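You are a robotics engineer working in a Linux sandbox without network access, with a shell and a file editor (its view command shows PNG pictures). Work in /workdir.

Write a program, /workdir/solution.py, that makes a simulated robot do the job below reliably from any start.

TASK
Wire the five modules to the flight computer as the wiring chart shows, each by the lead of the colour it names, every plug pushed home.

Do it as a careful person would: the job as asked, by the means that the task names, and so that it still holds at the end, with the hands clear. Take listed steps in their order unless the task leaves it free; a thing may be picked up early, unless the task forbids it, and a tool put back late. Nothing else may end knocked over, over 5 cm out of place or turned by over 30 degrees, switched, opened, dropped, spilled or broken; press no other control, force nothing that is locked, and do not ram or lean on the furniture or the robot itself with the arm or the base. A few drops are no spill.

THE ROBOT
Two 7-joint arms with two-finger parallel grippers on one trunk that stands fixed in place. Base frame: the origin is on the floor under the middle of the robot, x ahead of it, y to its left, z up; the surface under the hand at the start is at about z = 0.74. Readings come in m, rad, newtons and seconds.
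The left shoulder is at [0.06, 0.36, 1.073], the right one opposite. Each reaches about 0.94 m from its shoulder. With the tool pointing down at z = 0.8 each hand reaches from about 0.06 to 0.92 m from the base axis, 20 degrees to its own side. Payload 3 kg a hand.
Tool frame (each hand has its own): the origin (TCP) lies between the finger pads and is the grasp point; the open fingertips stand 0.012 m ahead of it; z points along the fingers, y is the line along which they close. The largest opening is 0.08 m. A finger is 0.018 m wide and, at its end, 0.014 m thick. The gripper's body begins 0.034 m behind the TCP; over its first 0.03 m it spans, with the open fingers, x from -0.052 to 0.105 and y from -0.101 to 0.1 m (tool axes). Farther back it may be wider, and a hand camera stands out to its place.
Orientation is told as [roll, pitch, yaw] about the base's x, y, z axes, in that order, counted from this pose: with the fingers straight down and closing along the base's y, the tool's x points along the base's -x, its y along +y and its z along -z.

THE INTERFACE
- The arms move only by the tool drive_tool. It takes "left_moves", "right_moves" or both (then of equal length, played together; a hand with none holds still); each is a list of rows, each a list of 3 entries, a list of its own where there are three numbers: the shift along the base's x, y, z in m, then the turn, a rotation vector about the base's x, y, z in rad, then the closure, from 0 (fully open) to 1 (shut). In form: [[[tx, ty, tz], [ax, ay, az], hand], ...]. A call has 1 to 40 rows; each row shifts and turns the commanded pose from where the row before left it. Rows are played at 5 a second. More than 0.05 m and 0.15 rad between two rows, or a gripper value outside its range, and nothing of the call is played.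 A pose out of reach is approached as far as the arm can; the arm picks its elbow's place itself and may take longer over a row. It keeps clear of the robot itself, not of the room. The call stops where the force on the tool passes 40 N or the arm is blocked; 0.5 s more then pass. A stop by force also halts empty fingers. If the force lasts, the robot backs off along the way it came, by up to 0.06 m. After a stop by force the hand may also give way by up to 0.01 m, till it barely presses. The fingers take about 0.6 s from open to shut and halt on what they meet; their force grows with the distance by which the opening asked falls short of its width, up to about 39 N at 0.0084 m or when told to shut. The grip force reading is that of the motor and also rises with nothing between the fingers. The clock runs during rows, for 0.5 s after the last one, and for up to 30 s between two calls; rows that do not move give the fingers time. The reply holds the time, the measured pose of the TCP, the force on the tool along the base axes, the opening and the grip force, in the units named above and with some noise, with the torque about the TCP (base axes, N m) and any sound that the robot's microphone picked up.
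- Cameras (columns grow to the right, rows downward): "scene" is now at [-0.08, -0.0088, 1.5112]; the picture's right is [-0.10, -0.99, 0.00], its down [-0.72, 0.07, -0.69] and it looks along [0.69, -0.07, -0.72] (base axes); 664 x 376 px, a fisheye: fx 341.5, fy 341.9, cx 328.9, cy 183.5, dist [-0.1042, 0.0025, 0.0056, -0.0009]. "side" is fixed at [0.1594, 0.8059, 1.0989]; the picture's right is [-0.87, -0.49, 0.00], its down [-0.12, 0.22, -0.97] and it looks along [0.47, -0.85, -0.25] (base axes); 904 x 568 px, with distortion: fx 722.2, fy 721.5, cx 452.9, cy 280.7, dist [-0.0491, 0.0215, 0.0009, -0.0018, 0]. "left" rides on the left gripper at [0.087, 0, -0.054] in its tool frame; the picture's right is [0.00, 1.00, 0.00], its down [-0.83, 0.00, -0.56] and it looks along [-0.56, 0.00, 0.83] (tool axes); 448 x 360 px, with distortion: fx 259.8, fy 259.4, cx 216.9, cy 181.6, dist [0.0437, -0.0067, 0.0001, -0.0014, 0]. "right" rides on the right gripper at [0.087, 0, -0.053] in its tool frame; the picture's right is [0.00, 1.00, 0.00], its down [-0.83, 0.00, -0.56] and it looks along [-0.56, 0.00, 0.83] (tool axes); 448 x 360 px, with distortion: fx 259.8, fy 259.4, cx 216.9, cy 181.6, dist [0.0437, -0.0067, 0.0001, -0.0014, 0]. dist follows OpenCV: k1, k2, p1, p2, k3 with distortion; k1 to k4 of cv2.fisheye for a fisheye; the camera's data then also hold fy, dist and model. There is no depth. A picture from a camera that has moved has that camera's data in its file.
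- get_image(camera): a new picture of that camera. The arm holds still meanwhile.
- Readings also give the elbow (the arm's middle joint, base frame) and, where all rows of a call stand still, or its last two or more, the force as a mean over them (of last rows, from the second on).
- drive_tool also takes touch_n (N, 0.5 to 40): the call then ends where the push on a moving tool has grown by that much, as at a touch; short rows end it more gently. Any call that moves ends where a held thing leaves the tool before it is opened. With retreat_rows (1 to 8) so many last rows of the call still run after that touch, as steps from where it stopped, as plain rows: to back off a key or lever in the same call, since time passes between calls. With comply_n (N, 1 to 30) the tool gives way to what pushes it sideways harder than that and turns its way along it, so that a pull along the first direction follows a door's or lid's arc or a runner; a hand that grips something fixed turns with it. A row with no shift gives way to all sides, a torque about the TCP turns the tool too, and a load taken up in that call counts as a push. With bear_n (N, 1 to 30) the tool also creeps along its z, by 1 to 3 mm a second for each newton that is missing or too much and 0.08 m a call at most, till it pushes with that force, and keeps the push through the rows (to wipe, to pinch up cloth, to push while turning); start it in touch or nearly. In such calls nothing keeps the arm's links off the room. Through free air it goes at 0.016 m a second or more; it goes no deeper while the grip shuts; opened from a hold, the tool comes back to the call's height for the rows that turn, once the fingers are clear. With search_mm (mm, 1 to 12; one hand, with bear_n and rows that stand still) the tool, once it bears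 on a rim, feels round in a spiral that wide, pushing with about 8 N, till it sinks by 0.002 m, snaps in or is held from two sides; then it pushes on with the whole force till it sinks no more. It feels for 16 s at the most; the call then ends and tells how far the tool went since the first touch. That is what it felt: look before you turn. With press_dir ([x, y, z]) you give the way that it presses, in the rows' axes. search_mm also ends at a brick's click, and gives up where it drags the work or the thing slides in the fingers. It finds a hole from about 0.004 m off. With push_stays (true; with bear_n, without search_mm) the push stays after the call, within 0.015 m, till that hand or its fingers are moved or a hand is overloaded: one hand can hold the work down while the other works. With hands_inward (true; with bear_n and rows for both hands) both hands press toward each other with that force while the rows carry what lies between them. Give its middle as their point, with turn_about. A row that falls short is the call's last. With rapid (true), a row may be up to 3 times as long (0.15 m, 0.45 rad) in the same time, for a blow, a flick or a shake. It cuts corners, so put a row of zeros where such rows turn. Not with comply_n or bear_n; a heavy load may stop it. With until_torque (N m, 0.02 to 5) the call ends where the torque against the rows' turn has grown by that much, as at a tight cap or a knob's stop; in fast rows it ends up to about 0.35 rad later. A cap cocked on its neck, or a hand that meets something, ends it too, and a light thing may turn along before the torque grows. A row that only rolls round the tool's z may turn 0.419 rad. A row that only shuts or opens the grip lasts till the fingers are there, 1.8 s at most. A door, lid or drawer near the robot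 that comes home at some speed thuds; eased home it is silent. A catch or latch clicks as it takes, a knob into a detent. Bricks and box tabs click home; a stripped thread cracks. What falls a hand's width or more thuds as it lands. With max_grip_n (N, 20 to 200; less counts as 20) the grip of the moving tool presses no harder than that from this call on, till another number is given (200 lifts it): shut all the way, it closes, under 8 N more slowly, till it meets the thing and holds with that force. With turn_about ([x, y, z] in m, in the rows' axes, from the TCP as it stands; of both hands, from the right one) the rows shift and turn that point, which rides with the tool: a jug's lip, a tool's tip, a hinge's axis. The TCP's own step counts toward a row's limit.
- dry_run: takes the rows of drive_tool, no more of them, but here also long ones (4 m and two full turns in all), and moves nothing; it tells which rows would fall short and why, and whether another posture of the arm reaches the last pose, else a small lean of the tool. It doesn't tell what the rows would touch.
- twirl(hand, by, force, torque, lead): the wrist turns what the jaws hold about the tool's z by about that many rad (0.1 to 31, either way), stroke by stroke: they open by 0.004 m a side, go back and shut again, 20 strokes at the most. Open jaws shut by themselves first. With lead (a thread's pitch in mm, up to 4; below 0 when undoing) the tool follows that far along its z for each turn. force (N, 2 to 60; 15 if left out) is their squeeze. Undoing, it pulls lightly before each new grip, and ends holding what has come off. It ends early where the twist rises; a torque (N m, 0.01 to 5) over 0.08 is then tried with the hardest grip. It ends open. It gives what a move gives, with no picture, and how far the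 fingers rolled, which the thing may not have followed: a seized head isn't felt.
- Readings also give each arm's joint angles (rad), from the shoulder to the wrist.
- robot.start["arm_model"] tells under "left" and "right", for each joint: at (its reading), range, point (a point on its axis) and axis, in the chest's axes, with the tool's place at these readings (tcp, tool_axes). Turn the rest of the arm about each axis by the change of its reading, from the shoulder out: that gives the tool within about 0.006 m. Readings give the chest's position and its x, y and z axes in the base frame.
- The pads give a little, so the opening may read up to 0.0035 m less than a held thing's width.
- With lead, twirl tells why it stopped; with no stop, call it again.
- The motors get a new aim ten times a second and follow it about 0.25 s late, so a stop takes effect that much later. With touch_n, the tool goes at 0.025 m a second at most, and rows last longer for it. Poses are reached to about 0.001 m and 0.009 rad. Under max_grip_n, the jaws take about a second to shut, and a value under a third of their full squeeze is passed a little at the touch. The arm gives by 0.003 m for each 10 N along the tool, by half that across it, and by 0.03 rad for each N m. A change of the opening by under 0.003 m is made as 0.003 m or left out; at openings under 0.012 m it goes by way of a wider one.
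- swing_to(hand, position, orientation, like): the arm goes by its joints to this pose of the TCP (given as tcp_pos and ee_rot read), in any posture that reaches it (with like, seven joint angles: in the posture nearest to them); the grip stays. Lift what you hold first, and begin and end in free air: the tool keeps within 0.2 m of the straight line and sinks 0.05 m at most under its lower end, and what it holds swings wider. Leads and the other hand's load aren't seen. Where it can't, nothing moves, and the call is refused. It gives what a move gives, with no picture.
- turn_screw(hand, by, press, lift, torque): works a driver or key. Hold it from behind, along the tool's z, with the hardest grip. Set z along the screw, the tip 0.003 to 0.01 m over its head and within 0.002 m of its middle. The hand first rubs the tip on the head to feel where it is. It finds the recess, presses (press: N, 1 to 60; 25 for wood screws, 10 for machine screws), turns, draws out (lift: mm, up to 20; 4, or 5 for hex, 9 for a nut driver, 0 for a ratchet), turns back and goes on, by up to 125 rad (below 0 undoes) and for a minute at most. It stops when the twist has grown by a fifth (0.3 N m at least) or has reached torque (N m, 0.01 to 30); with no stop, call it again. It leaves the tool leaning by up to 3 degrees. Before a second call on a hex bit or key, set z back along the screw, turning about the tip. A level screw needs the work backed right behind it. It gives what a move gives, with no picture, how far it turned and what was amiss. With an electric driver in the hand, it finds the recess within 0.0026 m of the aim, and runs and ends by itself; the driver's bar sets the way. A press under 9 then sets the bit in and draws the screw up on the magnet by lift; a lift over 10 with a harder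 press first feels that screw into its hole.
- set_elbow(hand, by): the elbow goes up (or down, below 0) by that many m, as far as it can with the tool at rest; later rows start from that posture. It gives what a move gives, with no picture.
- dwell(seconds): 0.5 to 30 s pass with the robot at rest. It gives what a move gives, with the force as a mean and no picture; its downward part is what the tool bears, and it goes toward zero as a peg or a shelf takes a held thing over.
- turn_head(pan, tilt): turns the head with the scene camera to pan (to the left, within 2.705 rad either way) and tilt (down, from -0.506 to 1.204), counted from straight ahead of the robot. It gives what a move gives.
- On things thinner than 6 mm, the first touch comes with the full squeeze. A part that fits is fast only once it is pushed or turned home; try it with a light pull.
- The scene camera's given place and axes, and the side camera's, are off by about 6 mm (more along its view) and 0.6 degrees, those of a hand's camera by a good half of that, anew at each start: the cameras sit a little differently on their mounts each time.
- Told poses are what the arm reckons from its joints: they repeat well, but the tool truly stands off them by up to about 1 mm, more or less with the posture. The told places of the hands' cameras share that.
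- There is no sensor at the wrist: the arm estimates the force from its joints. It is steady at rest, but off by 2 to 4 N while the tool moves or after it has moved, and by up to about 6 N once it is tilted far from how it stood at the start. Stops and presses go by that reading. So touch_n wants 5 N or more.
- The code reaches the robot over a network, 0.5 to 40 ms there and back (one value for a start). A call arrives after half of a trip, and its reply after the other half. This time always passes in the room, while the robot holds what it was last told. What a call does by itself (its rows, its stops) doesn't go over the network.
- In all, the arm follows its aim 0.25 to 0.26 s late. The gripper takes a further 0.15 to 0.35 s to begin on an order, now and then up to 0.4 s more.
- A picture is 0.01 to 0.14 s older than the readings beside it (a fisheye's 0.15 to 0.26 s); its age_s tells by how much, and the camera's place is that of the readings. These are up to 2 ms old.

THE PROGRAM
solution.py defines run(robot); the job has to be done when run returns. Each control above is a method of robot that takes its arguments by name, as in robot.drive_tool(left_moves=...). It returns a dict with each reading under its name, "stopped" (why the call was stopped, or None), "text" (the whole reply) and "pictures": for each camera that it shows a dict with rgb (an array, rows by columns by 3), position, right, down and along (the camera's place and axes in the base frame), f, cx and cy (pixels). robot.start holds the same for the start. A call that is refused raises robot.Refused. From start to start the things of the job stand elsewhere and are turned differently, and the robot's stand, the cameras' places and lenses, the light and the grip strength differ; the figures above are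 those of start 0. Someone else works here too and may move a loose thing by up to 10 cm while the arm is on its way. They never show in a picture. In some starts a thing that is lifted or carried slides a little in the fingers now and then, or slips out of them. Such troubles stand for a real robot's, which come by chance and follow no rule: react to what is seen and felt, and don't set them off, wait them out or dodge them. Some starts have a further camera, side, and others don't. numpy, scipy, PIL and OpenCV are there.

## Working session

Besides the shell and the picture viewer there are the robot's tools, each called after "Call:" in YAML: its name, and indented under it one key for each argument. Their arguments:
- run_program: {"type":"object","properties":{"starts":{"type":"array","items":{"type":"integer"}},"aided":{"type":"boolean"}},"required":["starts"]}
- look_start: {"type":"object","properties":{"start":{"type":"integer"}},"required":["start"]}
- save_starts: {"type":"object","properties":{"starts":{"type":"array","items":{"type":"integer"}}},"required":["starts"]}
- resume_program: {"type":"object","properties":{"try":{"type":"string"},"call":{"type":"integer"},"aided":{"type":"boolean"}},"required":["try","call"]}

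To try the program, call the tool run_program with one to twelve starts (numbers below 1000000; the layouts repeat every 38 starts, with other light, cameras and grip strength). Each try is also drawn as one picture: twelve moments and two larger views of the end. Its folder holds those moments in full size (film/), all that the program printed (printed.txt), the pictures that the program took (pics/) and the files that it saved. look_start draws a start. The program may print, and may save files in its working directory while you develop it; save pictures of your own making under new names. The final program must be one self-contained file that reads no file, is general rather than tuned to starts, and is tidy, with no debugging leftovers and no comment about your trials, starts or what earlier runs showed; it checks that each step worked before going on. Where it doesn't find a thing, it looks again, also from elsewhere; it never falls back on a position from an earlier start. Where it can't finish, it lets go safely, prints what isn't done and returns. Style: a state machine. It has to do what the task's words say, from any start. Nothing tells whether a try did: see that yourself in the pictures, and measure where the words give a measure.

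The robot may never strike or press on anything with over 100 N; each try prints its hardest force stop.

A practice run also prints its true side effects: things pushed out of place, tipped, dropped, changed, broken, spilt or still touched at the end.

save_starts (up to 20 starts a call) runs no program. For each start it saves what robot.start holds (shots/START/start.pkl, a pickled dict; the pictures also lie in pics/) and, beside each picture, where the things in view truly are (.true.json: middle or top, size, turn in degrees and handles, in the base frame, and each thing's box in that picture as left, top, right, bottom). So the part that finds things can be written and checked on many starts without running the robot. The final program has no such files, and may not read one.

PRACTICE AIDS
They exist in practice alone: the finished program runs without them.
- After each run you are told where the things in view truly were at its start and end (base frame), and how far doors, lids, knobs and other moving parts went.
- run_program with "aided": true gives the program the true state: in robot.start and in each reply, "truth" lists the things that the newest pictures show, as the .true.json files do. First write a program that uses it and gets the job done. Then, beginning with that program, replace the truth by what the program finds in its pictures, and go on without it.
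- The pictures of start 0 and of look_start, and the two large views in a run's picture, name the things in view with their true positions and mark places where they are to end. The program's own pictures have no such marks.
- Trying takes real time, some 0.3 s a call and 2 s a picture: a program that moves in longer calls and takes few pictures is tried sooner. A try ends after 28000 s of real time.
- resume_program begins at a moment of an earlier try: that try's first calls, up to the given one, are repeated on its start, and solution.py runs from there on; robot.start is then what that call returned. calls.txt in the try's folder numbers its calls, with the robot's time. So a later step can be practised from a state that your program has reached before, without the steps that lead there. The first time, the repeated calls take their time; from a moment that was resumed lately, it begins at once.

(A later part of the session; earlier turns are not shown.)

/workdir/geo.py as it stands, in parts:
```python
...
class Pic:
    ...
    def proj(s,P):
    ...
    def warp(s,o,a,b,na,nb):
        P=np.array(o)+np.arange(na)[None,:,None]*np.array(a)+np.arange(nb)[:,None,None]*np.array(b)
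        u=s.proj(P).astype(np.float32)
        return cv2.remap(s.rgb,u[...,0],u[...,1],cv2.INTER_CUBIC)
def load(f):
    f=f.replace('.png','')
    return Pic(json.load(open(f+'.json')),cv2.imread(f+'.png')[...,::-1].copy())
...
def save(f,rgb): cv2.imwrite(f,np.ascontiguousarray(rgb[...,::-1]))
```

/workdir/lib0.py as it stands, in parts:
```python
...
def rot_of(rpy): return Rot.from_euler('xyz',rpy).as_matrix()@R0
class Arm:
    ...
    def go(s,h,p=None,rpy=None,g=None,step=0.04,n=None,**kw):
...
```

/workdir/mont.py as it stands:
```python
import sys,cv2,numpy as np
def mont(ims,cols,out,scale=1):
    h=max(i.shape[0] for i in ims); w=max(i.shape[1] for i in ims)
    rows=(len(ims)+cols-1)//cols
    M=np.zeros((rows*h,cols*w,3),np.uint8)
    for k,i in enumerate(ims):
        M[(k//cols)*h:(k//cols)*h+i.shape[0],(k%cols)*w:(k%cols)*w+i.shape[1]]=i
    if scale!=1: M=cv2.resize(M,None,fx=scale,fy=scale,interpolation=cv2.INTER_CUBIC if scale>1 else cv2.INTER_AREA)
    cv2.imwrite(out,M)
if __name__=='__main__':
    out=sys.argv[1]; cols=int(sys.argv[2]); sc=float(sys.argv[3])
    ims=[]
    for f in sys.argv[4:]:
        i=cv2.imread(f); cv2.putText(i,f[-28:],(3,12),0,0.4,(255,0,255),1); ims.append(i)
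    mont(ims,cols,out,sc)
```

View /workdir/v/a.png

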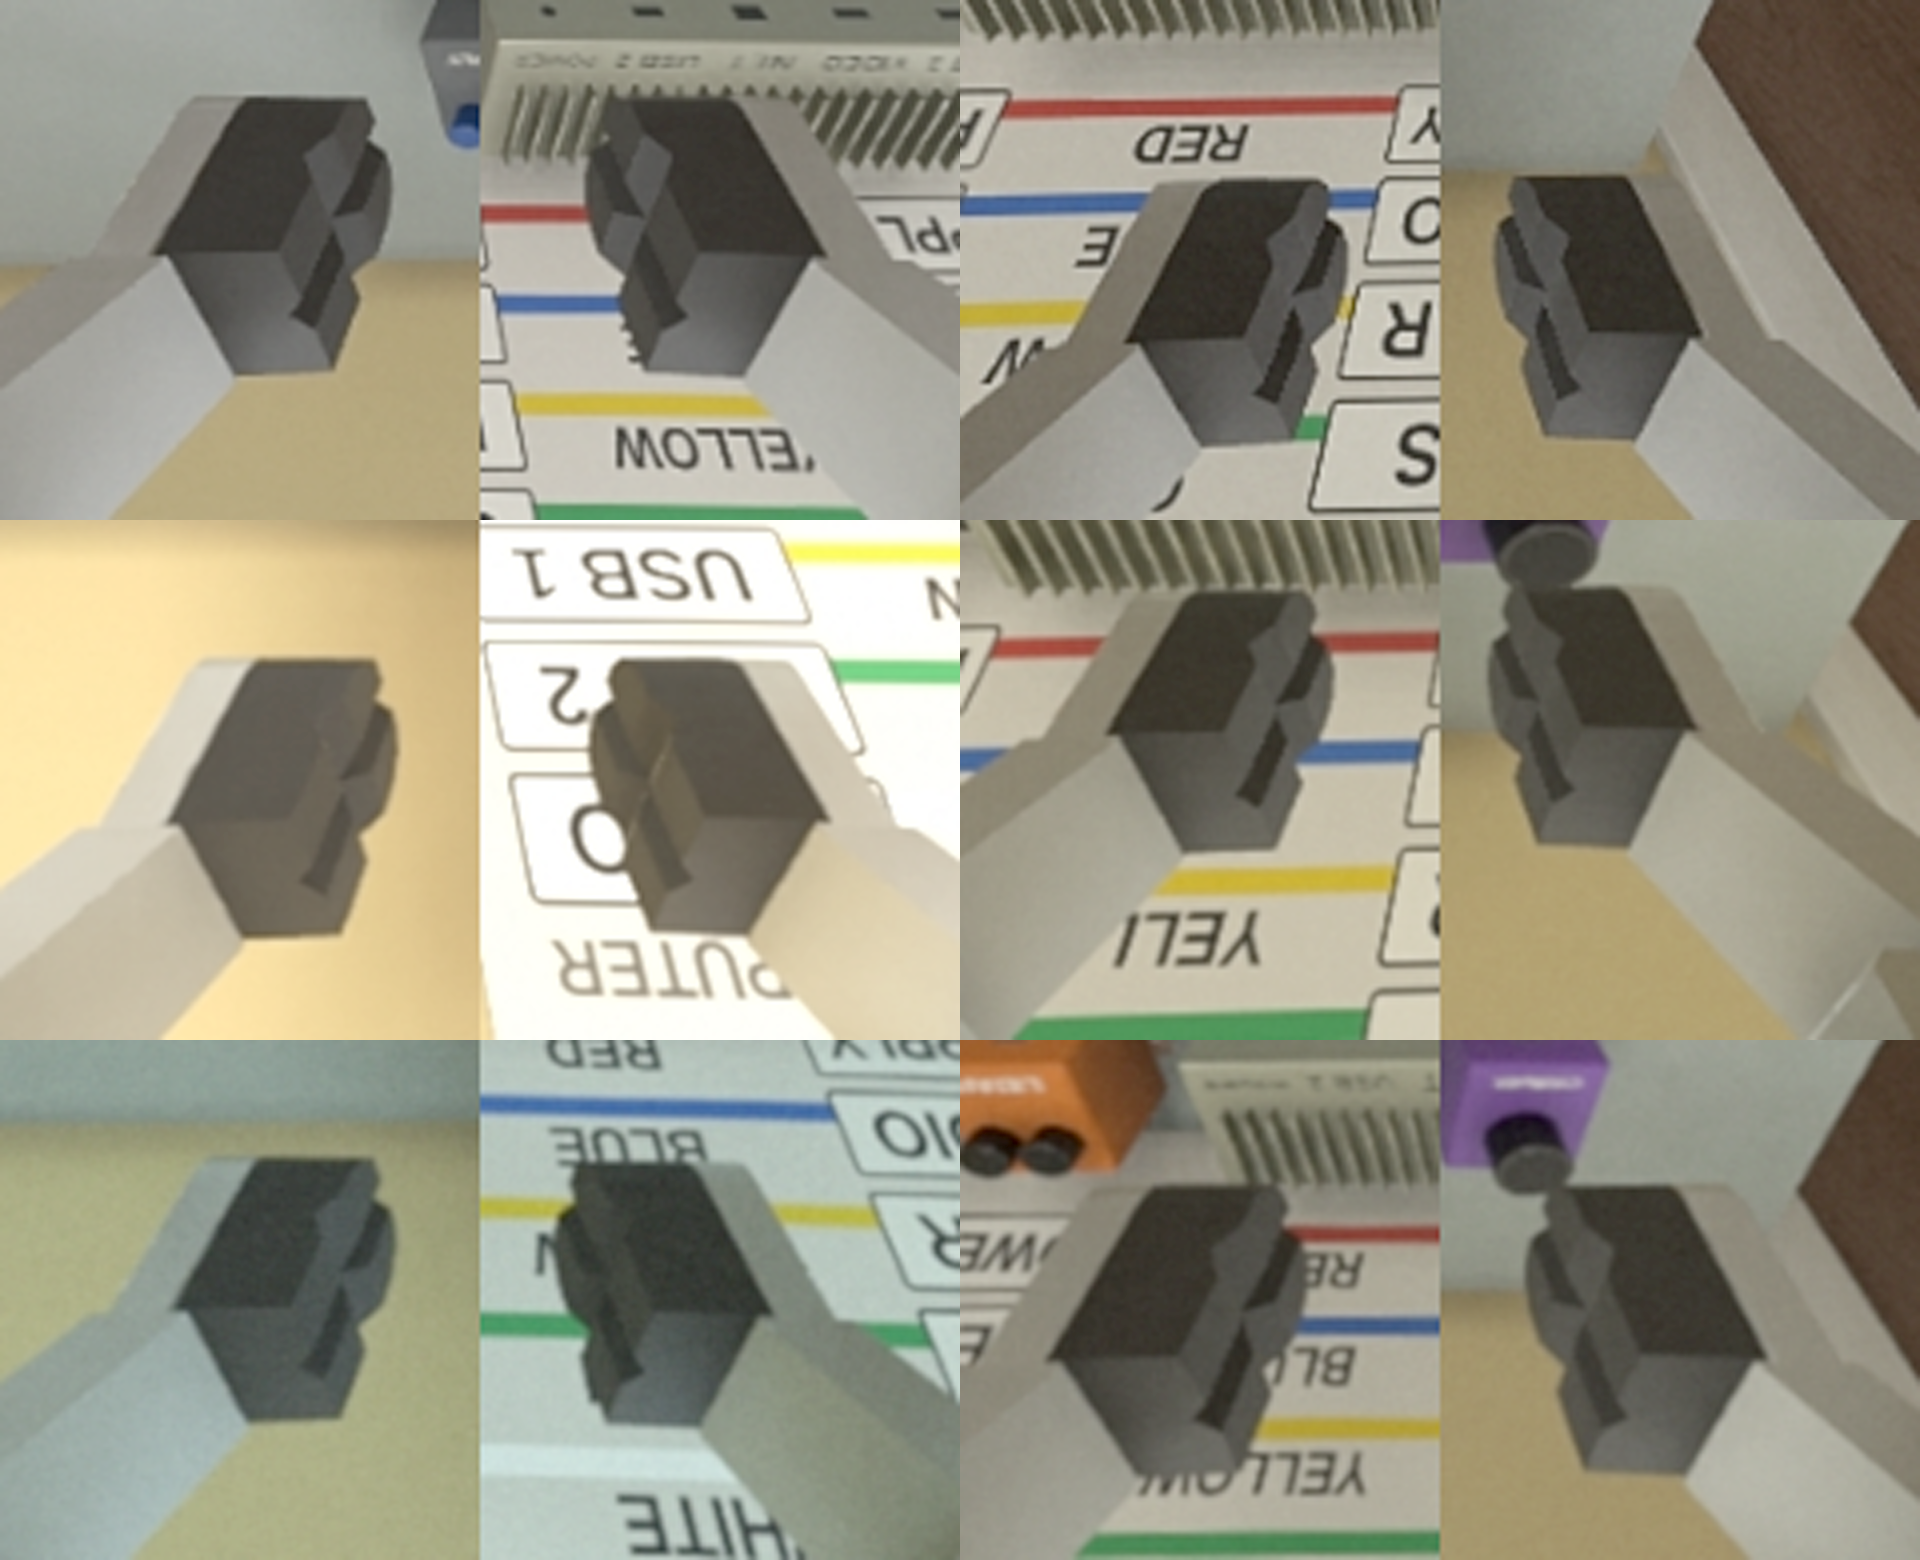

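```bash
cd /workdir; cat > cal1.py <<'E'
import pickle,numpy as np,cv2,json
from geo import *
from lib0 import rot_of
from scipy.spatial.transform import Rotation as Rot
from scipy.ndimage import map_coordinates
from scipy.optimize import least_squares
data=[]
for s in range(38):
    d=pickle.load(open(f'shots/{s}/start.pkl','rb'))
    for h in('left','right'):
        p=Pic(d['pictures'][h]); R=rot_of(d[h+'_ee_rot']); t=np.array(d[h+'_tcp_pos'])
        p.p=R.T@(p.p-t); p.R=p.R@R
        data.append((s,h,p))
if __name__=='__main__':
  for h in('left','right'):
    P=np.array([p.p for s,hh,p in data if hh==h]); A=np.array([p.R for s,hh,p in data if hh==h])
    print(h,P.mean(0),P.std(0),A.mean(0),A.std(0))
  print(np.array([np.r_[p.K[0,0],p.K[1,1],p.K[0,2],p.K[1,2],p.dist] for s,h,p in data]).std(0))
  p=data[1][2]
  for n,X in dict(a=[.009,-.0485,-.006],b=[-.009,-.048,-.006],c=[-.009,-.04,-.006],d=[.008,-.048,.0105],e=[.009,-.04,-.006],f=[.009,.0485,-.006]).items(): print(n,p.proj(X))
E
python3 cal1.py
```

```text
left [ 8.66483189e-02  5.97224557e-05 -5.32035783e-02] [0.00037414 0.00024289 0.00022245] [[ 3.27976989e-04  9.99999071e-01  3.70101561e-05]
 [-8.26943566e-01  2.92040040e-04 -5.62282671e-01]
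 [-5.62282756e-01  1.53697104e-04  8.26943544e-01]] [[8.69389266e-04 9.95325755e-07 9.96670565e-04]
 [7.06335347e-04 9.34660854e-04 1.03836081e-03]
 [1.03840823e-03 9.35749684e-04 7.06524543e-04]]
right [ 8.66866095e-02  4.67840203e-05 -5.33335476e-02] [0.00040012 0.0003612  0.00021485] [[ 2.87994631e-04  9.99998841e-01 -7.46367580e-06]
 [-8.26924097e-01  2.33835280e-04 -5.62311067e-01]
 [-5.62311145e-01  1.68185321e-04  8.26924369e-01]] [[1.12091855e-03 1.41976051e-06 9.88745696e-04]
 [6.59187329e-04 1.17171794e-03 9.69051034e-04]
 [9.68908224e-04 9.28000479e-04 6.59376026e-04]]
[3.41060513e-13 5.68434189e-14 2.27373675e-13 2.27373675e-13
 4.85722573e-17 5.20417043e-18 8.13151629e-20 1.08420217e-18
 0.00000000e+00]
a [ 58.75641344 301.68101795]
b [ 77.36242908 331.36679845]
c [100.76809235 330.86658165]
d [ 84.48926677 260.13157131]
e [ 86.77995767 301.13297552]
f [371.0880937  300.93429278]
```

```bash
cd /workdir; cat > cal2.py <<'E'
from cal1 import *
import copy
from mont import mont
P0=np.array([0.0867,0,-0.0533]); RC=np.array([[0,1,0],[-.82693,0,-.5623],[-.5623,0,.82693]])
def edges(g,op=0.08):
    xn,xf,yb1,yb2,zt,z2,ztip,yi=g
    E=[]
    for s in(-1,1):
        h=op/2
        E+=[([xn,s*(h+yb1),-.004],[xn,s*(h+yb1),.007],[0,s,0]),
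            ([.006,s*(h+yb2),z2],[-.007,s*(h+yb2),z2],[0,s,0]),
            ([.008,s*(h+.002),ztip],[.008,s*(h+.007),ztip],[1,0,1]),
            ([xf,s*(h+.0015),zt],[xf,s*(h+.006),zt],[-1,0,-1]),
            ([xf,s*(h+yi),-.005],[xf,s*(h+yi),-.0015],[0,-s,0])]
    P=np.concatenate([np.linspace(a,b,8) for a,b,n in E]); T=np.concatenate([np.tile(np.subtract(b,a),(8,1)) for a,b,n in E]); N=np.concatenate([np.tile(n,(8,1)) for a,b,n in E])
    return P,T,N
def cam(p,q):
    c=copy.copy(p); c.p=P0+q[:3]; c.R=RC@Rot.from_rotvec(q[3:6]).as_matrix().T; return c
def normals(c,P,T,N):
    u=c.proj(P); t=c.proj(P+T*.01)-u; t/=np.linalg.norm(t,axis=1)[:,None]; n=np.c_[-t[:,1],t[:,0]]
    n*=np.sign(((c.proj(P+N*1e-4)-u)*n).sum(1))[:,None]; return u,n
def find(gray,u,n,reach):
    d=np.arange(-reach-1,reach+1.01,.25); pts=u[:,None]+d[None,:,None]*n[:,None]
    v=map_coordinates(gray,[pts[...,1],pts[...,0]],order=3,prefilter=False,mode='nearest')
    g=v[:,4:]-v[:,:-4]; d=d[2:-2]; k=np.clip(g.argmax(1),1,len(d)-2); i=np.arange(len(u))
    a,b,c=g[i,k-1],g[i,k],g[i,k+1]
    return u+n*(d[k]+.25*np.clip(.5*(a-c)/np.minimum(a-2*b+c,-1e-9),-1,1))[:,None],b
SIG=np.array([.003]*3+[.006]*3+[.5])
def fit(p,g,op=.08,q0=None):
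    gray=cv2.GaussianBlur(p.rgb.astype(np.float32).mean(2),(0,0),.6)
    P,T,N=edges(g,op)
    u,n=normals(cam(p,np.zeros(7)),P,T,N)
    lg=cv2.GaussianBlur(np.log(gray+10),(0,0),1.2); gx=cv2.Sobel(lg,cv2.CV_32F,1,0)/8; gy=cv2.Sobel(lg,cv2.CV_32F,0,1)/8
    q=np.zeros(7); tgt=[]
    for half in(slice(0,40),slice(40,80)):
        sh=np.stack(np.meshgrid(np.arange(-25,26),np.arange(-25,26)),-1).reshape(-1,1,2)
        pt=np.clip(np.round(u[half]+sh).astype(int),0,[447,359])
        sc=np.clip(gx[pt[...,1],pt[...,0]]*n[half,0]+gy[pt[...,1],pt[...,0]]*n[half,1],-.05,.1).sum(1)
        tgt.append(u[half]+sh[sc.argmax()])
    tgt=np.concatenate(tgt)
    q=least_squares(lambda q:np.r_[(cam(p,q).proj(P)-tgt).ravel()/3,q/SIG],q,x_scale=SIG).x
    if q0 is not None: q=q0
    for reach in(3,2,1.5):
        u,n=normals(cam(p,q),P,T,N); tgt,w=find(gray,u,n,reach)
        f=lambda q:np.r_[(((cam(p,q).proj(P)-tgt)*n).sum(1)+q[6])/.3,q/SIG]
        r=least_squares(f,q,x_scale=SIG,loss='soft_l1'); q=r.x
    return q,tgt,n,r.fun[:80]*.3
if __name__=='__main__':
    g=np.array([.009,-.009,.0085,.008,-.006,-.006,.0105,0.])
    D=[(p,.08) for s,h,p in data]
    for it in range(3):
        F=[fit(p,g) for p,op in D]
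        Q=np.array([f[0] for f in F]); res=np.array([f[3] for f in F])
        print('mean',np.round(Q.mean(0),4),'std',np.round(Q.std(0),4),'res',np.round(np.median(res.reshape(-1,10,8).mean(2),0),2), 'worst',np.round(np.sort(np.median(abs(res),1))[-5:],2))
        Qc=Q-np.r_[Q.mean(0)[:6],Q.mean(0)[6]]
        def f(x):
            gg=x.copy(); P,T,N=edges(gg)
            return np.r_[np.concatenate([((cam(p,q).proj(P)-Fi[1])*Fi[2]).sum(1)+q[6] for (p,op),q,Fi in zip(D,Qc,F)]),(x-g)/.0005]
        g=least_squares(f,g,x_scale=.001,loss='soft_l1',f_scale=.3).x
        print(np.round(g*1000,2))
    np.save('pad.npy',g)
    ims=[]
    for k in(1,2,5,8,19,22):
        p=D[k][0]; im=cv2.resize(p.rgb[220:360],None,fx=2,fy=2,interpolation=cv2.INTER_CUBIC)[...,::-1].copy()
        for u in cam(p,F[k][0]).proj(edges(g)[0]): cv2.circle(im,(int(round(u[0]*2+.5)),int(round((u[1]-220)*2+.5))),1,(0,0,255),-1)
        ims.append(im)
    mont(ims,2,'v/a.png')
E
time python3 cal2.py
```

```text
mean [ 0.0019 -0.0005  0.0045 -0.0033 -0.0539 -0.0054 -0.1034] std [0.0037 0.0046 0.0043 0.0194 0.031  0.0321 0.3119] res [-1.33  0.41  0.66  0.14 -0.24 -1.2   0.36  0.65  0.16 -0.26] worst [0.64 0.72 0.75 0.76 0.84]
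[ 9.32 -7.78  9.2   7.94 -5.62 -5.67 10.95 -0.33]
mean [ 4.000e-04 -1.000e-04  7.000e-04 -3.000e-03 -8.400e-03 -1.700e-03
 -2.461e-01] std [0.003  0.0028 0.0045 0.0116 0.0251 0.0144 0.2128] res [-0.23  0.05  0.2   0.08 -0.12 -0.17 -0.    0.17  0.12 -0.1 ] worst [0.38 0.47 0.53 0.57 0.68]
[ 9.38 -7.46  9.23  7.73 -5.58 -5.78 10.83 -0.44]
mean [ 0.      0.0001  0.     -0.0021 -0.0002 -0.0003 -0.088 ] std [0.003  0.0027 0.0041 0.0093 0.0214 0.0112 0.2228] res [-0.    0.04  0.   -0.05  0.02  0.06 -0.02 -0.04 -0.01  0.03] worst [0.3  0.35 0.47 0.57 0.65]
[ 9.41 -7.48  9.18  7.58 -5.56 -5.89 10.8  -0.46]
real	0m6.701s
user	0m7.175s
sys	0m0.308s
```

View /workdir/v/a.png

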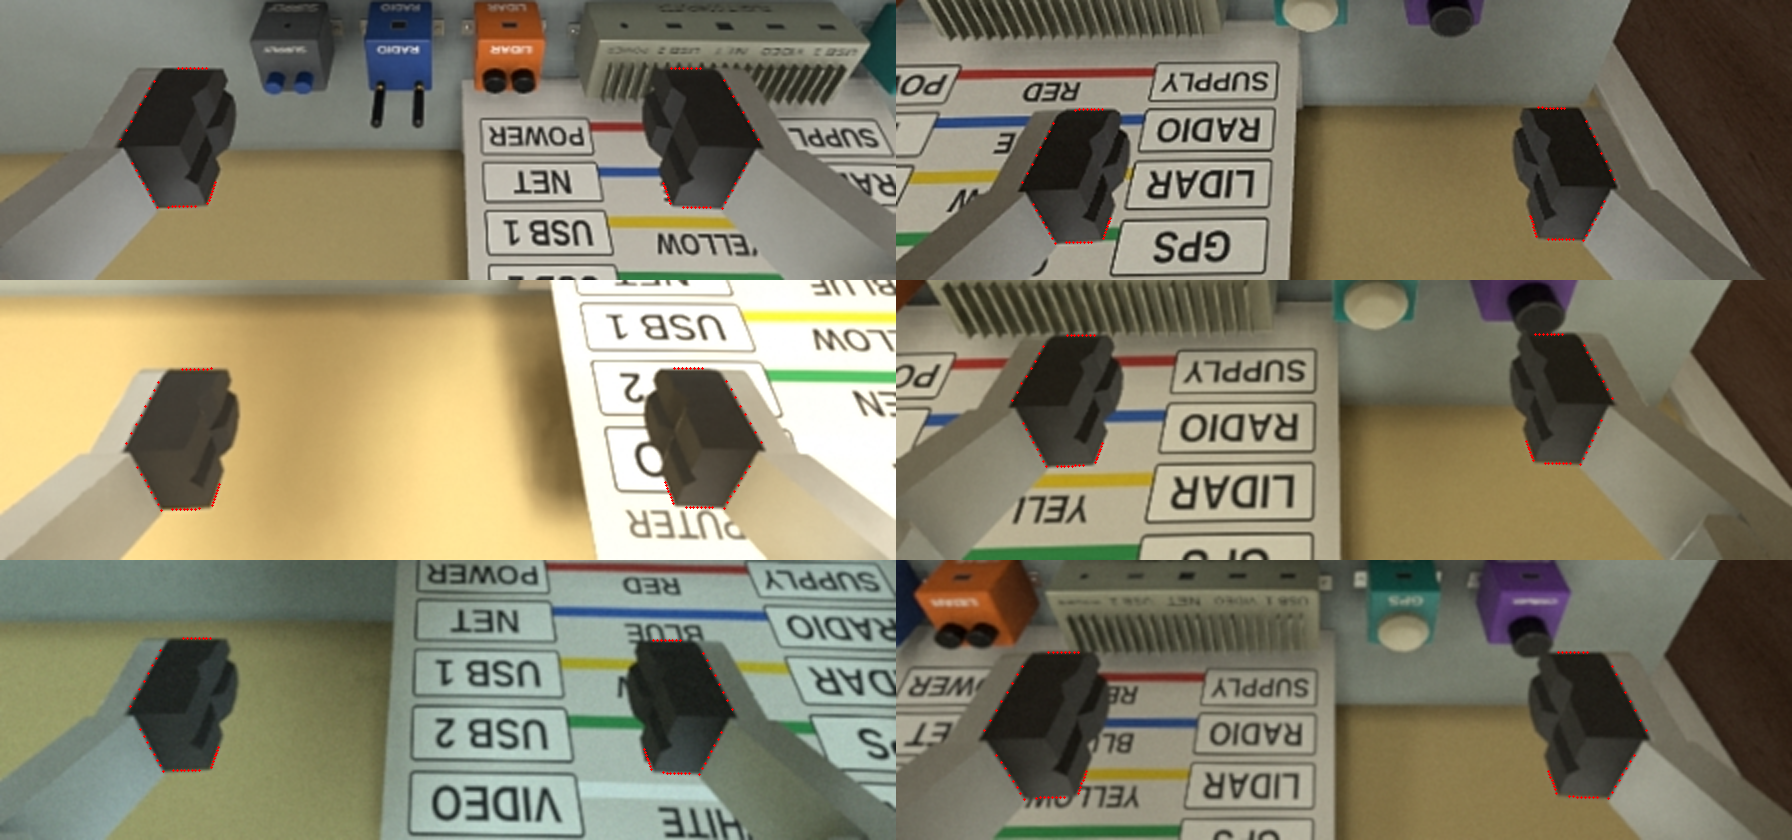

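```bash
cd /workdir; cat lib0.py > solution.py; cat >> solution.py <<'E'
import pickle
def run(robot):
    a=Arm(robot); a.quiet=True; data=[]
    def shot(h,tag):
        o=robot.dwell(seconds=0.5); p=robot.get_image(camera=h)
        data.append(dict(tag=tag,hand=h,pic=p['pictures'][h],pos=o[h+'_tcp_pos'],rot=o[h+'_ee_rot'],truth=p['truth'],op=o[h+'_opening'],cmd=a.pos[h].copy(),cmdR=a.R[h].copy()))
        return p
    a.go('right',[0.42,-0.42,1.0])
    for h,s in(('left',1),('right',-1)):
        a.go(h,[0.47,s*0.25,0.95],[0,-0.25,0]); shot(h,'over')
        a.go(h,[0.47,s*0.05,0.95]); shot(h,'over')
        if h=='left':
            a.go(h,[0.5,0,0.97],[0,-0.9,0]); o=shot(h,'chart')
            ch=[t for t in o['truth'] if 'chart' in t['name']]
            if ch: c=ch[0]['centre']
            else:
                c=json.loads(CH).get('%.4f'%robot.start['left_tcp_pos'][0])
            fx=c[0]-0.174; y0=c[1]+0.015
        ys=(-0.05,0.07,0.19,0.30) if s>0 else (0.05,-0.08,-0.21,-0.34)
        a.go(h,[fx-0.1,y0,0.9],[0,-0.35,0])
        for rpy in([0,-.35,0.6],[0,-.35,-0.6],[0.4,-.35,0],[-0.4,-.35,0],[0,-0.1,0]):
            a.go(h,[fx-0.09,y0,0.87],rpy); shot(h,'turn')
        for y in ys:
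            a.go(h,[fx-0.075,y0+y,0.83],[0,-0.35,0]); shot(h,'near')
        for y in ys[::-1][:3]:
            a.go(h,[fx-0.06,y0+y-s*0.05,0.91],[0,-0.1,0]); shot(h,'high')
        for g in(0.5,0.8):
            a.go(h,g=g,n=4); shot(h,'grip')
        a.go(h,[0.42,s*0.42,1.0],[0,0,0],g=0)
    pickle.dump(data,open('survey.pkl','wb'))
E
python3 - <<'E'
import json,glob,pickle
D={}
for s in range(38):
    for f in glob.glob(f'/workdir/shots/{s}/pics/*.true.json'):
        t=[t for t in json.load(open(f))['things'] if t['name']=='wiring chart']
        if t: D['%.4f'%pickle.load(open(f'/workdir/shots/{s}/start.pkl','rb'))['left_tcp_pos'][0]]=t[0]['centre']
D['0.4861']=[0.909,0.017,0.885]
open('/workdir/solution.py','a').write('CH=%r\n'%json.dumps(D))
E
```

```text
(no output)
```

Call:
run_program:
  starts: [0,2,9,19]
  aided: true

```text
start 0: the program ran to its end; ended at 95 s after 104 calls; force stops 0; side effects: none; picture: runs/009_start0/film.png
truly, at the start (base frame, m): white lead middle [0.659, 0.143, 0.743]; white plug middle [0.702, 0.38, 0.746], turned -10.0 degrees; white plug middle [0.619, -0.094, 0.746], turned 176.0 degrees; green lead middle [0.504, 0.044, 0.743]; green plug middle [0.516, 0.284, 0.746], turned -3.0 degrees; green plug middle [0.491, -0.196, 0.746], turned 177.0 degrees; yellow lead middle [0.593, -0.014, 0.743]; yellow plug middle [0.568, 0.225, 0.746], turned 6.0 degrees; yellow plug middle [0.618, -0.254, 0.746], turned -174.0 degrees; blue lead middle [0.651, -0.078, 0.743]; blue plug middle [0.653, 0.164, 0.747], turned -1.0 degrees; blue plug middle [0.648, -0.321, 0.747], turned 179.0 degrees; red lead middle [0.552, -0.083, 0.743]; red plug middle [0.54, 0.158, 0.746], turned 3.0 degrees; red plug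 middle [0.564, -0.323, 0.746], turned -177.0 degrees
truly, at the end (base frame, m): white lead middle [0.659, 0.143, 0.743]; white plug middle [0.702, 0.38, 0.746], turned -10.0 degrees; white plug middle [0.619, -0.094, 0.746], turned 176.0 degrees; green lead middle [0.504, 0.044, 0.743]; green plug middle [0.516, 0.284, 0.746], turned -3.0 degrees; green plug middle [0.491, -0.196, 0.746], turned 177.0 degrees; yellow lead middle [0.593, -0.014, 0.743]; yellow plug middle [0.568, 0.225, 0.746], turned 6.0 degrees; yellow plug middle [0.618, -0.254, 0.746], turned -174.0 degrees; blue lead middle [0.651, -0.078, 0.743]; blue plug middle [0.653, 0.164, 0.747], turned -1.0 degrees; blue plug middle [0.648, -0.321, 0.747], turned 179.0 degrees; red lead middle [0.552, -0.083, 0.743]; red plug middle [0.54, 0.158, 0.746], turned 3.0 degrees; red plug middle [0.564, -0.323, 0.746], turned -177.0 degrees

start 2: the program ran to its end; ended at 100 s after 104 calls; force stops 0; side effects: none; picture: runs/009_start2/film.png
truly, at the start (base frame, m): white lead middle [0.62, 0.145, 0.743]; white plug middle [0.643, 0.384, 0.746], turned -6.0 degrees; white plug middle [0.632, -0.092, 0.746], turned -167.0 degrees; green lead middle [0.453, 0.124, 0.743]; green plug middle [0.455, 0.364, 0.746], turned -1.0 degrees; green plug middle [0.45, -0.117, 0.746], turned 179.0 degrees; yellow lead middle [0.599, 0.07, 0.745]; yellow plug middle [0.536, 0.296, 0.746], turned 2.0 degrees; yellow plug middle [0.644, -0.157, 0.746], turned 173.0 degrees; blue lead middle [0.569, -0.083, 0.743]; blue plug middle [0.604, 0.154, 0.747], turned -1.0 degrees; blue plug middle [0.551, -0.323, 0.747], turned 180.0 degrees; red lead middle [0.621, 0.018, 0.744]; red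 plug middle [0.65, 0.255, 0.746], turned -2.0 degrees; red plug middle [0.571, -0.215, 0.746], turned 167.0 degrees; wiring chart middle [0.851, 0.04, 0.885], turned -90.0 degrees
truly, at the end (base frame, m): white lead middle [0.62, 0.145, 0.743]; white plug middle [0.643, 0.384, 0.746], turned -6.0 degrees; white plug middle [0.632, -0.092, 0.746], turned -167.0 degrees; green lead middle [0.453, 0.124, 0.743]; green plug middle [0.455, 0.364, 0.746], turned -1.0 degrees; green plug middle [0.45, -0.117, 0.746], turned 179.0 degrees; yellow lead middle [0.599, 0.07, 0.745]; yellow plug middle [0.536, 0.296, 0.746], turned 2.0 degrees; yellow plug middle [0.644, -0.157, 0.746], turned 173.0 degrees; blue lead middle [0.569, -0.083, 0.743]; blue plug middle [0.604, 0.154, 0.747], turned -1.0 degrees; blue plug middle [0.551, -0.323, 0.747], turned 180.0 degrees; red lead middle [0.621, 0.018, 0.744]; red plug middle [0.65, 0.255, 0.746], turned -2.0 degrees; red plug middle [0.571, -0.215, 0.746], turned 167.0 degrees

start 9: the program ran to its end; ended at 101 s after 104 calls; force stops 0; side effects: none; picture: runs/009_start9/film.png
truly, at the start (base frame, m): white lead middle [0.567, 0.111, 0.743]; white plug middle [0.582, 0.35, 0.746], turned -7.0 degrees; white plug middle [0.551, -0.128, 0.746], turned 170.0 degrees; green lead middle [0.421, 0.022, 0.743]; green plug middle [0.428, 0.262, 0.746], turned -2.0 degrees; green plug middle [0.414, -0.219, 0.746], turned 178.0 degrees; yellow lead middle [0.497, 0.026, 0.743]; yellow plug middle [0.48, 0.266, 0.746], turned 4.0 degrees; yellow plug middle [0.515, -0.213, 0.746], turned -175.0 degrees; blue lead middle [0.534, -0.091, 0.744]; blue plug middle [0.551, 0.142, 0.747], turned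 17.0 degrees; blue plug middle [0.492, -0.329, 0.747], turned 174.0 degrees; red lead middle [0.517, -0.213, 0.744]; red plug middle [0.402, -0.013, 0.746], turned 47.0 degrees; red plug middle [0.552, -0.446, 0.746], turned -177.0 degrees; wiring chart middle [0.804, 0.0, 0.885], turned -91.0 degrees
truly, at the end (base frame, m): white lead middle [0.567, 0.111, 0.743]; white plug middle [0.582, 0.35, 0.746], turned -7.0 degrees; white plug middle [0.551, -0.128, 0.746], turned 170.0 degrees; green lead middle [0.421, 0.022, 0.743]; green plug middle [0.428, 0.262, 0.746], turned -2.0 degrees; green plug middle [0.414, -0.219, 0.746], turned 178.0 degrees; yellow lead middle [0.497, 0.026, 0.743]; yellow plug middle [0.48, 0.266, 0.746], turned 4.0 degrees; yellow plug middle [0.515, -0.213, 0.746], turned -175.0 degrees; blue lead middle [0.534, -0.091, 0.744]; blue plug middle [0.551, 0.142, 0.747], turned 17.0 degrees; blue plug middle [0.492, -0.329, 0.747], turned 174.0 degrees; red lead middle [0.517, -0.213, 0.744]; red plug middle [0.402, -0.013, 0.746], turned 47.0 degrees; red plug middle [0.552, -0.446, 0.746], turned -177.0 degrees

start 19: the program ran to its end; ended at 106 s after 104 calls; force stops 0; side effects: none; picture: runs/009_start19/film.png
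truly, at the start (base frame, m): white lead middle [0.744, 0.05, 0.743]; white plug middle [0.753, 0.29, 0.746], turned -2.0 degrees; white plug middle [0.736, -0.19, 0.746], turned 179.0 degrees; green lead middle [0.612, 0.002, 0.743]; green plug middle [0.595, 0.241, 0.746], turned 1.0 degrees; green plug middle [0.64, -0.237, 0.746], turned -172.0 degrees; yellow lead middle [0.684, -0.09, 0.743]; yellow plug middle [0.721, 0.148, 0.746], turned -9.0 degrees; yellow plug middle [0.646, -0.327, 0.746], turned 171.0 degrees; blue lead middle [0.706, -0.255, 0.743]; blue plug middle [0.755, -0.018, 0.748], turned -14.0 degrees; blue plug middle [0.663, -0.494, 0.747], turned 169.0 degrees; red lead middle [0.594, -0.238, 0.743]; red plug middle [0.575, -0.003, 0.746], turned -9.0 degrees; red plug middle [0.626, -0.476, 0.746], turned -174.0 degrees; wiring chart middle [0.959, -0.119, 0.885], turned -89.0 degrees
truly, at the end (base frame, m): white lead middle [0.744, 0.05, 0.743]; white plug middle [0.753, 0.29, 0.746], turned -2.0 degrees; white plug middle [0.736, -0.19, 0.746], turned 179.0 degrees; green lead middle [0.612, 0.002, 0.743]; green plug middle [0.595, 0.241, 0.746], turned 1.0 degrees; green plug middle [0.64, -0.237, 0.746], turned -172.0 degrees; yellow lead middle [0.684, -0.09, 0.743]; yellow plug middle [0.721, 0.148, 0.746], turned -9.0 degrees; yellow plug middle [0.646, -0.327, 0.746], turned 171.0 degrees; blue lead middle [0.706, -0.255, 0.743]; blue plug middle [0.755, -0.018, 0.748], turned -14.0 degrees; blue plug middle [0.663, -0.494, 0.747], turned 169.0 degrees; red lead middle [0.594, -0.238, 0.743]; red plug middle [0.575, -0.003, 0.746], turned -9.0 degrees; red plug middle [0.626, -0.476, 0.746], turned -174.0 degrees
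```

```bash
cd /workdir; ls runs/009_start2; find . -name survey.pkl; python3 - <<'E'
import pickle,cv2
from mont import mont
d=pickle.load(open('runs/009_start2/survey.pkl','rb'))
mont([x['pic']['rgb'][...,::-1] for x in d if x['tag']!='grip'][:25],5,'v/a.png',0.88)
E
```

```text
calls.txt
film
film.png
pics
printed.txt
solution.py
survey.pkl
./runs/009_start9/survey.pkl
./runs/009_start0/survey.pkl
./runs/009_start19/survey.pkl
./runs/009_start2/survey.pkl
```

View /workdir/v/a.png

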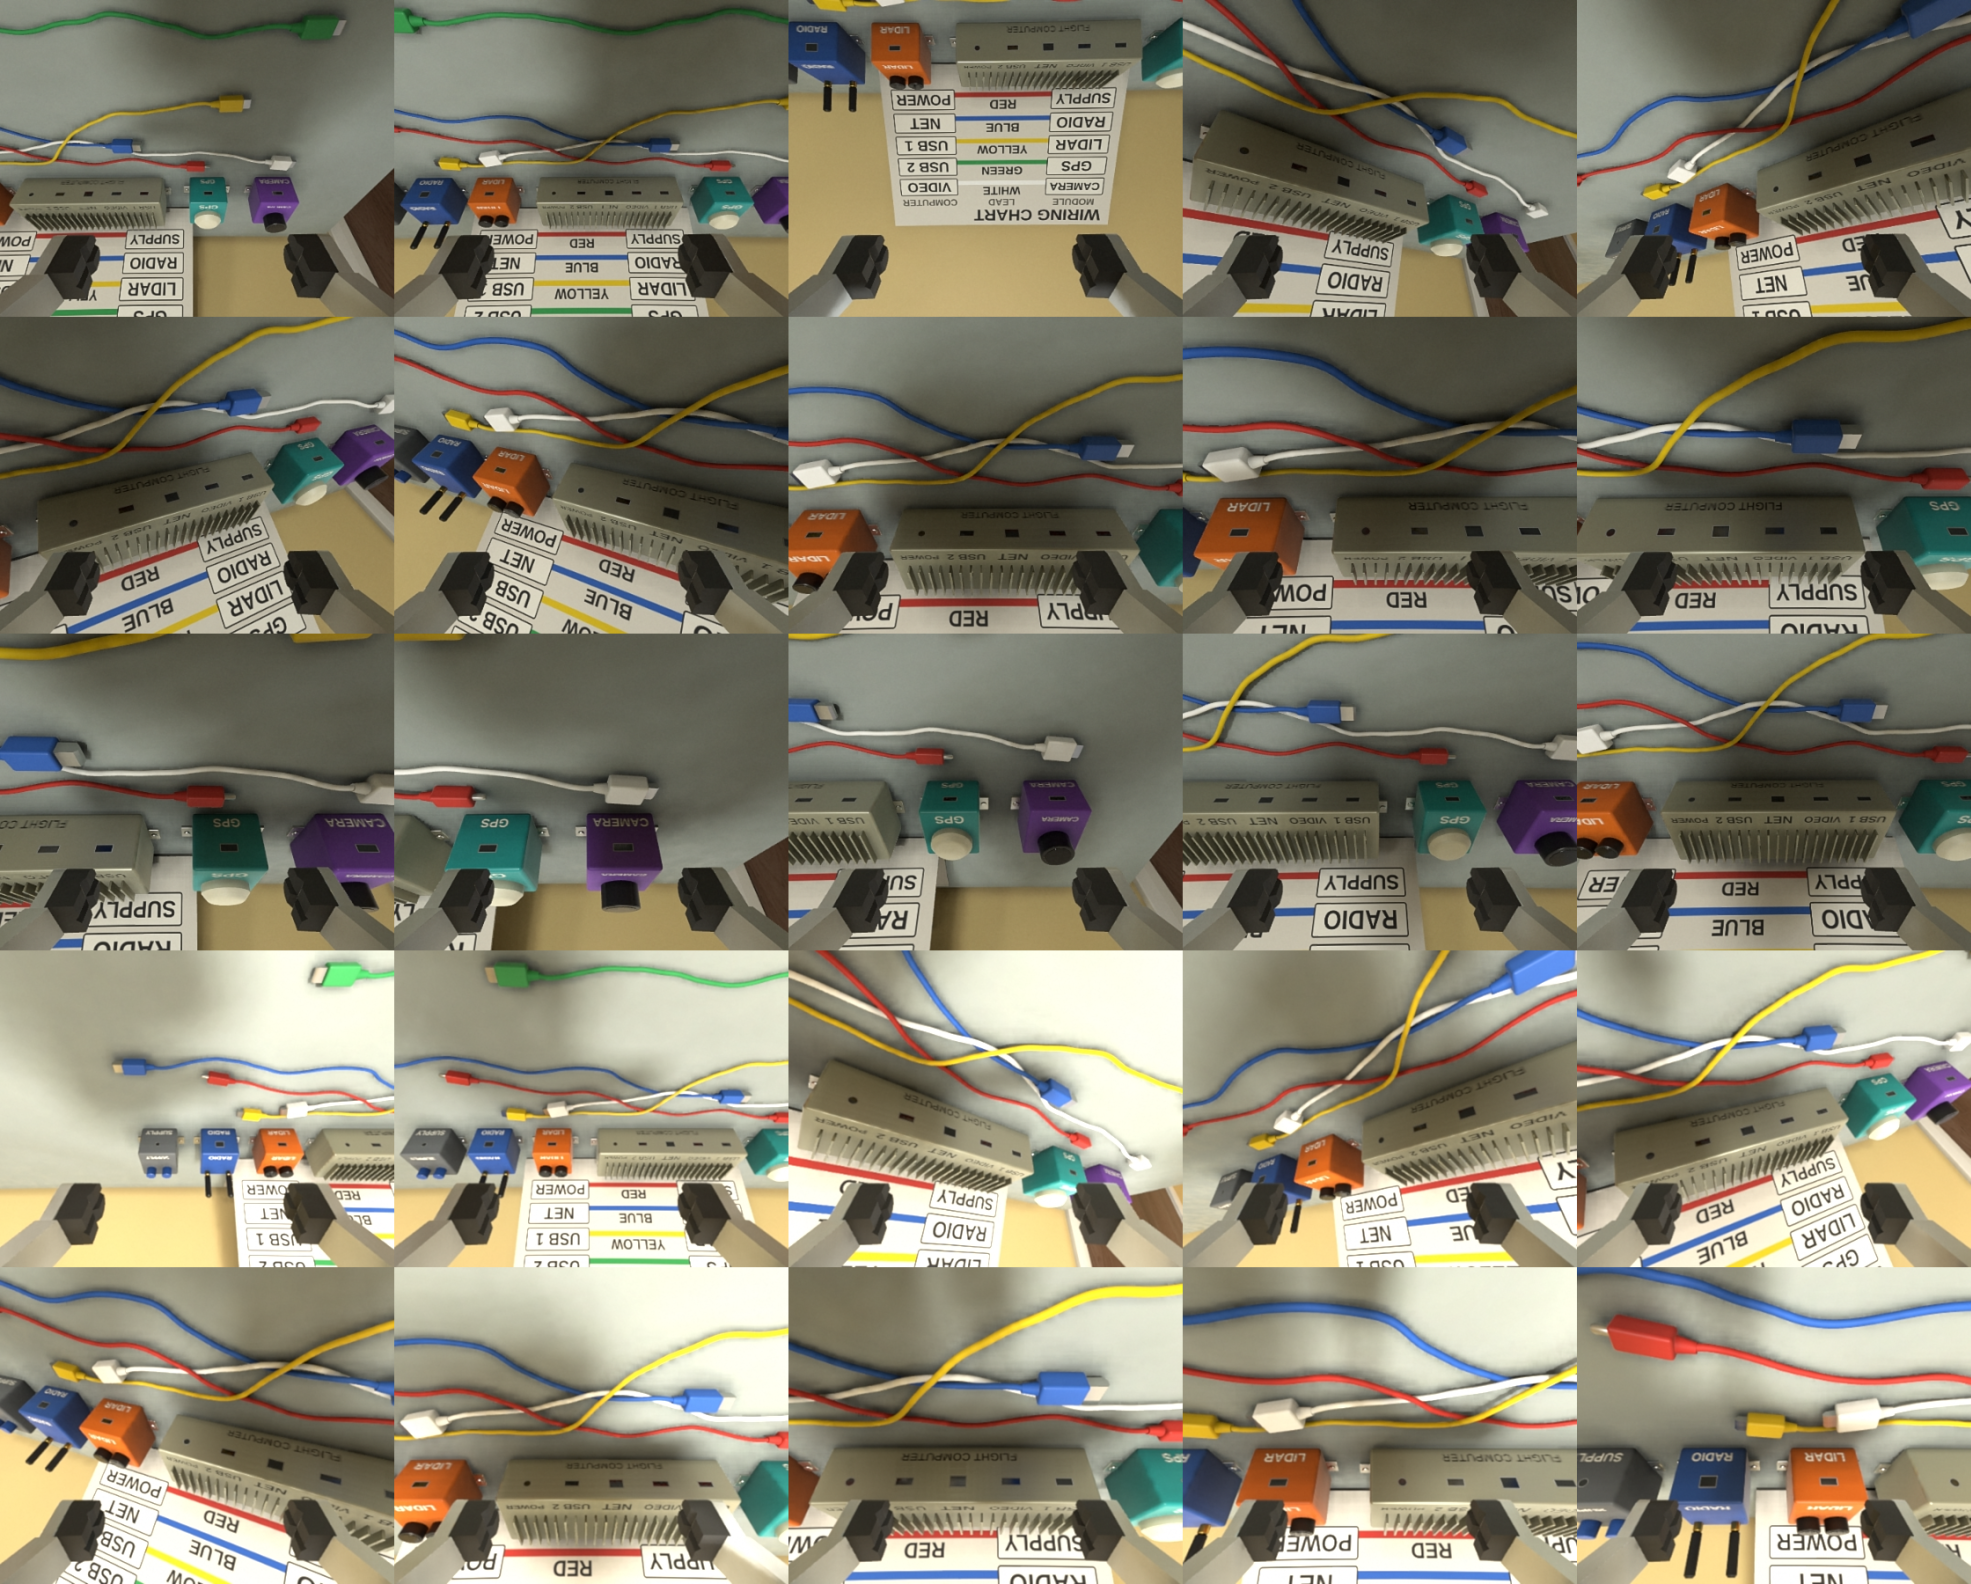

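```bash
cd /workdir; python3 - <<'E'
import pickle,cv2
from geo import *
from mont import mont
from lib0 import rot_of
from scipy.spatial.transform import Rotation as Rot
ims=[]
for s,c in((0,[.909,.017]),(2,[.851,.04]),(9,[.804,0]),(19,[.959,-.119])):
    d=pickle.load(open(f'runs/009_start{s}/survey.pkl','rb'))
    for h in('left','right'):
        T=[];A=[];C=[]
        for x in d:
            if x['hand']!=h: continue
            p=Pic(x['pic']); R=rot_of(x['rot']); T.append(R.T@(p.p-x['pos'])); A.append(Rot.from_matrix(np.array([[0,1,0],[-.82693,0,-.5623],[-.5623,0,.82693]]).T@p.R@R).as_rotvec()); C.append(np.array(x['pos'])-x['cmd'])
        print(s,h,np.round(np.mean(T,0)*1e3,2),np.round(np.std(T,0)*1e3,2),np.round(np.mean(A,0)*1e3,2),np.round(np.std(A,0)*1e3,2),np.round(np.std(C,0)*1e3,2))
        near=[x for x in d if x['hand']==h and x['tag']=='near']
        for x in (near[1],near[3]):
            p=Pic(x['pic']); ims.append(p.warp([c[0]-.174,p.p[1]+.16,0.80],[0,-.00033,0],[0,0,-.00033],970,190)[...,::-1])
mont(ims,2,'v/a.png')
for s in range(38):
    d=pickle.load(open(f'shots/{s}/start.pkl','rb')); o=[]
    for h in('left','right'):
        p=Pic(d['pictures'][h]); P=np.stack(np.meshgrid(np.linspace(.48,.62,20),np.linspace(-.1,.1,20)+p.p[1],[.74]),-1).reshape(-1,3)
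        u=np.clip(p.proj(P),0,[447,359]).astype(int); o.append(np.median(p.rgb[u[:,1],u[:,0]],0).astype(int).tolist())
    print(s,o,end='; ')
E
```

```text
0 left [ 8.641e+01 -4.000e-02 -5.312e+01] [0.21 0.16 0.15] [-0.25 -0.17 -0.78] [0.68 0.51 0.73] [0.26 0.19 0.28]
0 right [ 86.45   0.53 -53.11] [0.23 0.12 0.12] [-0.3   0.23 -0.36] [0.25 0.51 0.66] [0.21 0.17 0.23]
2 left [ 86.62   0.18 -53.28] [0.15 0.17 0.14] [ 0.12 -0.64  0.33] [0.6  0.57 0.49] [0.38 0.43 0.36]
2 right [ 8.702e+01 -5.000e-02 -5.354e+01] [0.19 0.15 0.18] [-0.19 -0.86  0.11] [0.45 0.64 0.79] [0.3  0.47 0.24]
9 left [ 86.86   0.15 -53.29] [0.16 0.15 0.15] [ 0.08  0.5  -0.77] [0.58 0.36 0.47] [0.31 0.67 0.23]
9 right [ 86.93  -0.41 -53.34] [0.19 0.18 0.2 ] [ 0.5   0.54 -0.63] [0.6  0.71 0.61] [0.27 0.2  0.21]
19 left [ 86.84   0.29 -53.26] [0.19 0.18 0.16] [ 0.32 -0.54 -0.35] [0.77 0.6  0.61] [0.41 0.53 0.22]
19 right [ 87.22  -0.38 -53.39] [0.16 0.18 0.13] [ 0.7  -0.48 -0.12] [0.51 0.64 0.57] [0.2  0.62 0.28]
0 [[118, 121, 109], [124, 129, 117]]; 1 [[139, 144, 134], [156, 153, 140]]; 2 [[135, 138, 126], [223, 222, 208]]; 3 [[133, 147, 142], [159, 174, 160]]; 4 [[142, 145, 126], [139, 150, 138]]; 5 [[157, 164, 149], [155, 156, 140]]; 6 [[146, 151, 134], [133, 130, 109]]; 7 [[143, 148, 138], [175, 178, 166]]; 8 [[166, 173, 166], [158, 163, 155]]; 9 [[141, 146, 132], [125, 147, 142]]; 10 [[152, 163, 158], [124, 135, 130]]; 11 [[117, 120, 105], [126, 125, 109]]; 12 [[160, 167, 159], [127, 124, 109]]; 13 [[125, 130, 124], [141, 145, 139]]; 14 [[167, 162, 143], [166, 165, 150]]; 15 [[155, 156, 135], [111, 109, 92]]; 16 [[154, 164, 162], [139, 140, 130]]; 17 [[130, 136, 125], [173, 179, 164]]; 18 [[122, 121, 103], [85, 86, 75]]; 19 [[142, 168, 128], [107, 103, 82]]; 20 [[132, 138, 126], [140, 140, 126]]; 21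 [[155, 152, 134], [152, 160, 144]]; 22 [[132, 140, 129], [173, 178, 152]]; 23 [[140, 147, 143], [142, 160, 165]]; 24 [[120, 119, 103], [119, 121, 105]]; 25 [[129, 130, 121], [171, 174, 163]]; 26 [[153, 156, 145], [142, 142, 129]]; 27 [[141, 152, 140], [193, 201, 192]]; 28 [[133, 147, 135], [162, 167, 158]]; 29 [[140, 144, 130], [124, 126, 109]]; 30 [[150, 153, 145], [139, 138, 128]]; 31 [[153, 159, 151], [162, 169, 163]]; 32 [[123, 128, 113], [148, 155, 141]]; 33 [[111, 108, 91], [166, 164, 150]]; 34 [[138, 141, 120], [157, 160, 137]]; 35 [[144, 149, 143], [116, 123, 112]]; 36 [[126, 129, 121], [162, 162, 150]]; 37 [[148, 148, 134], [156, 161, 147]]; 
```

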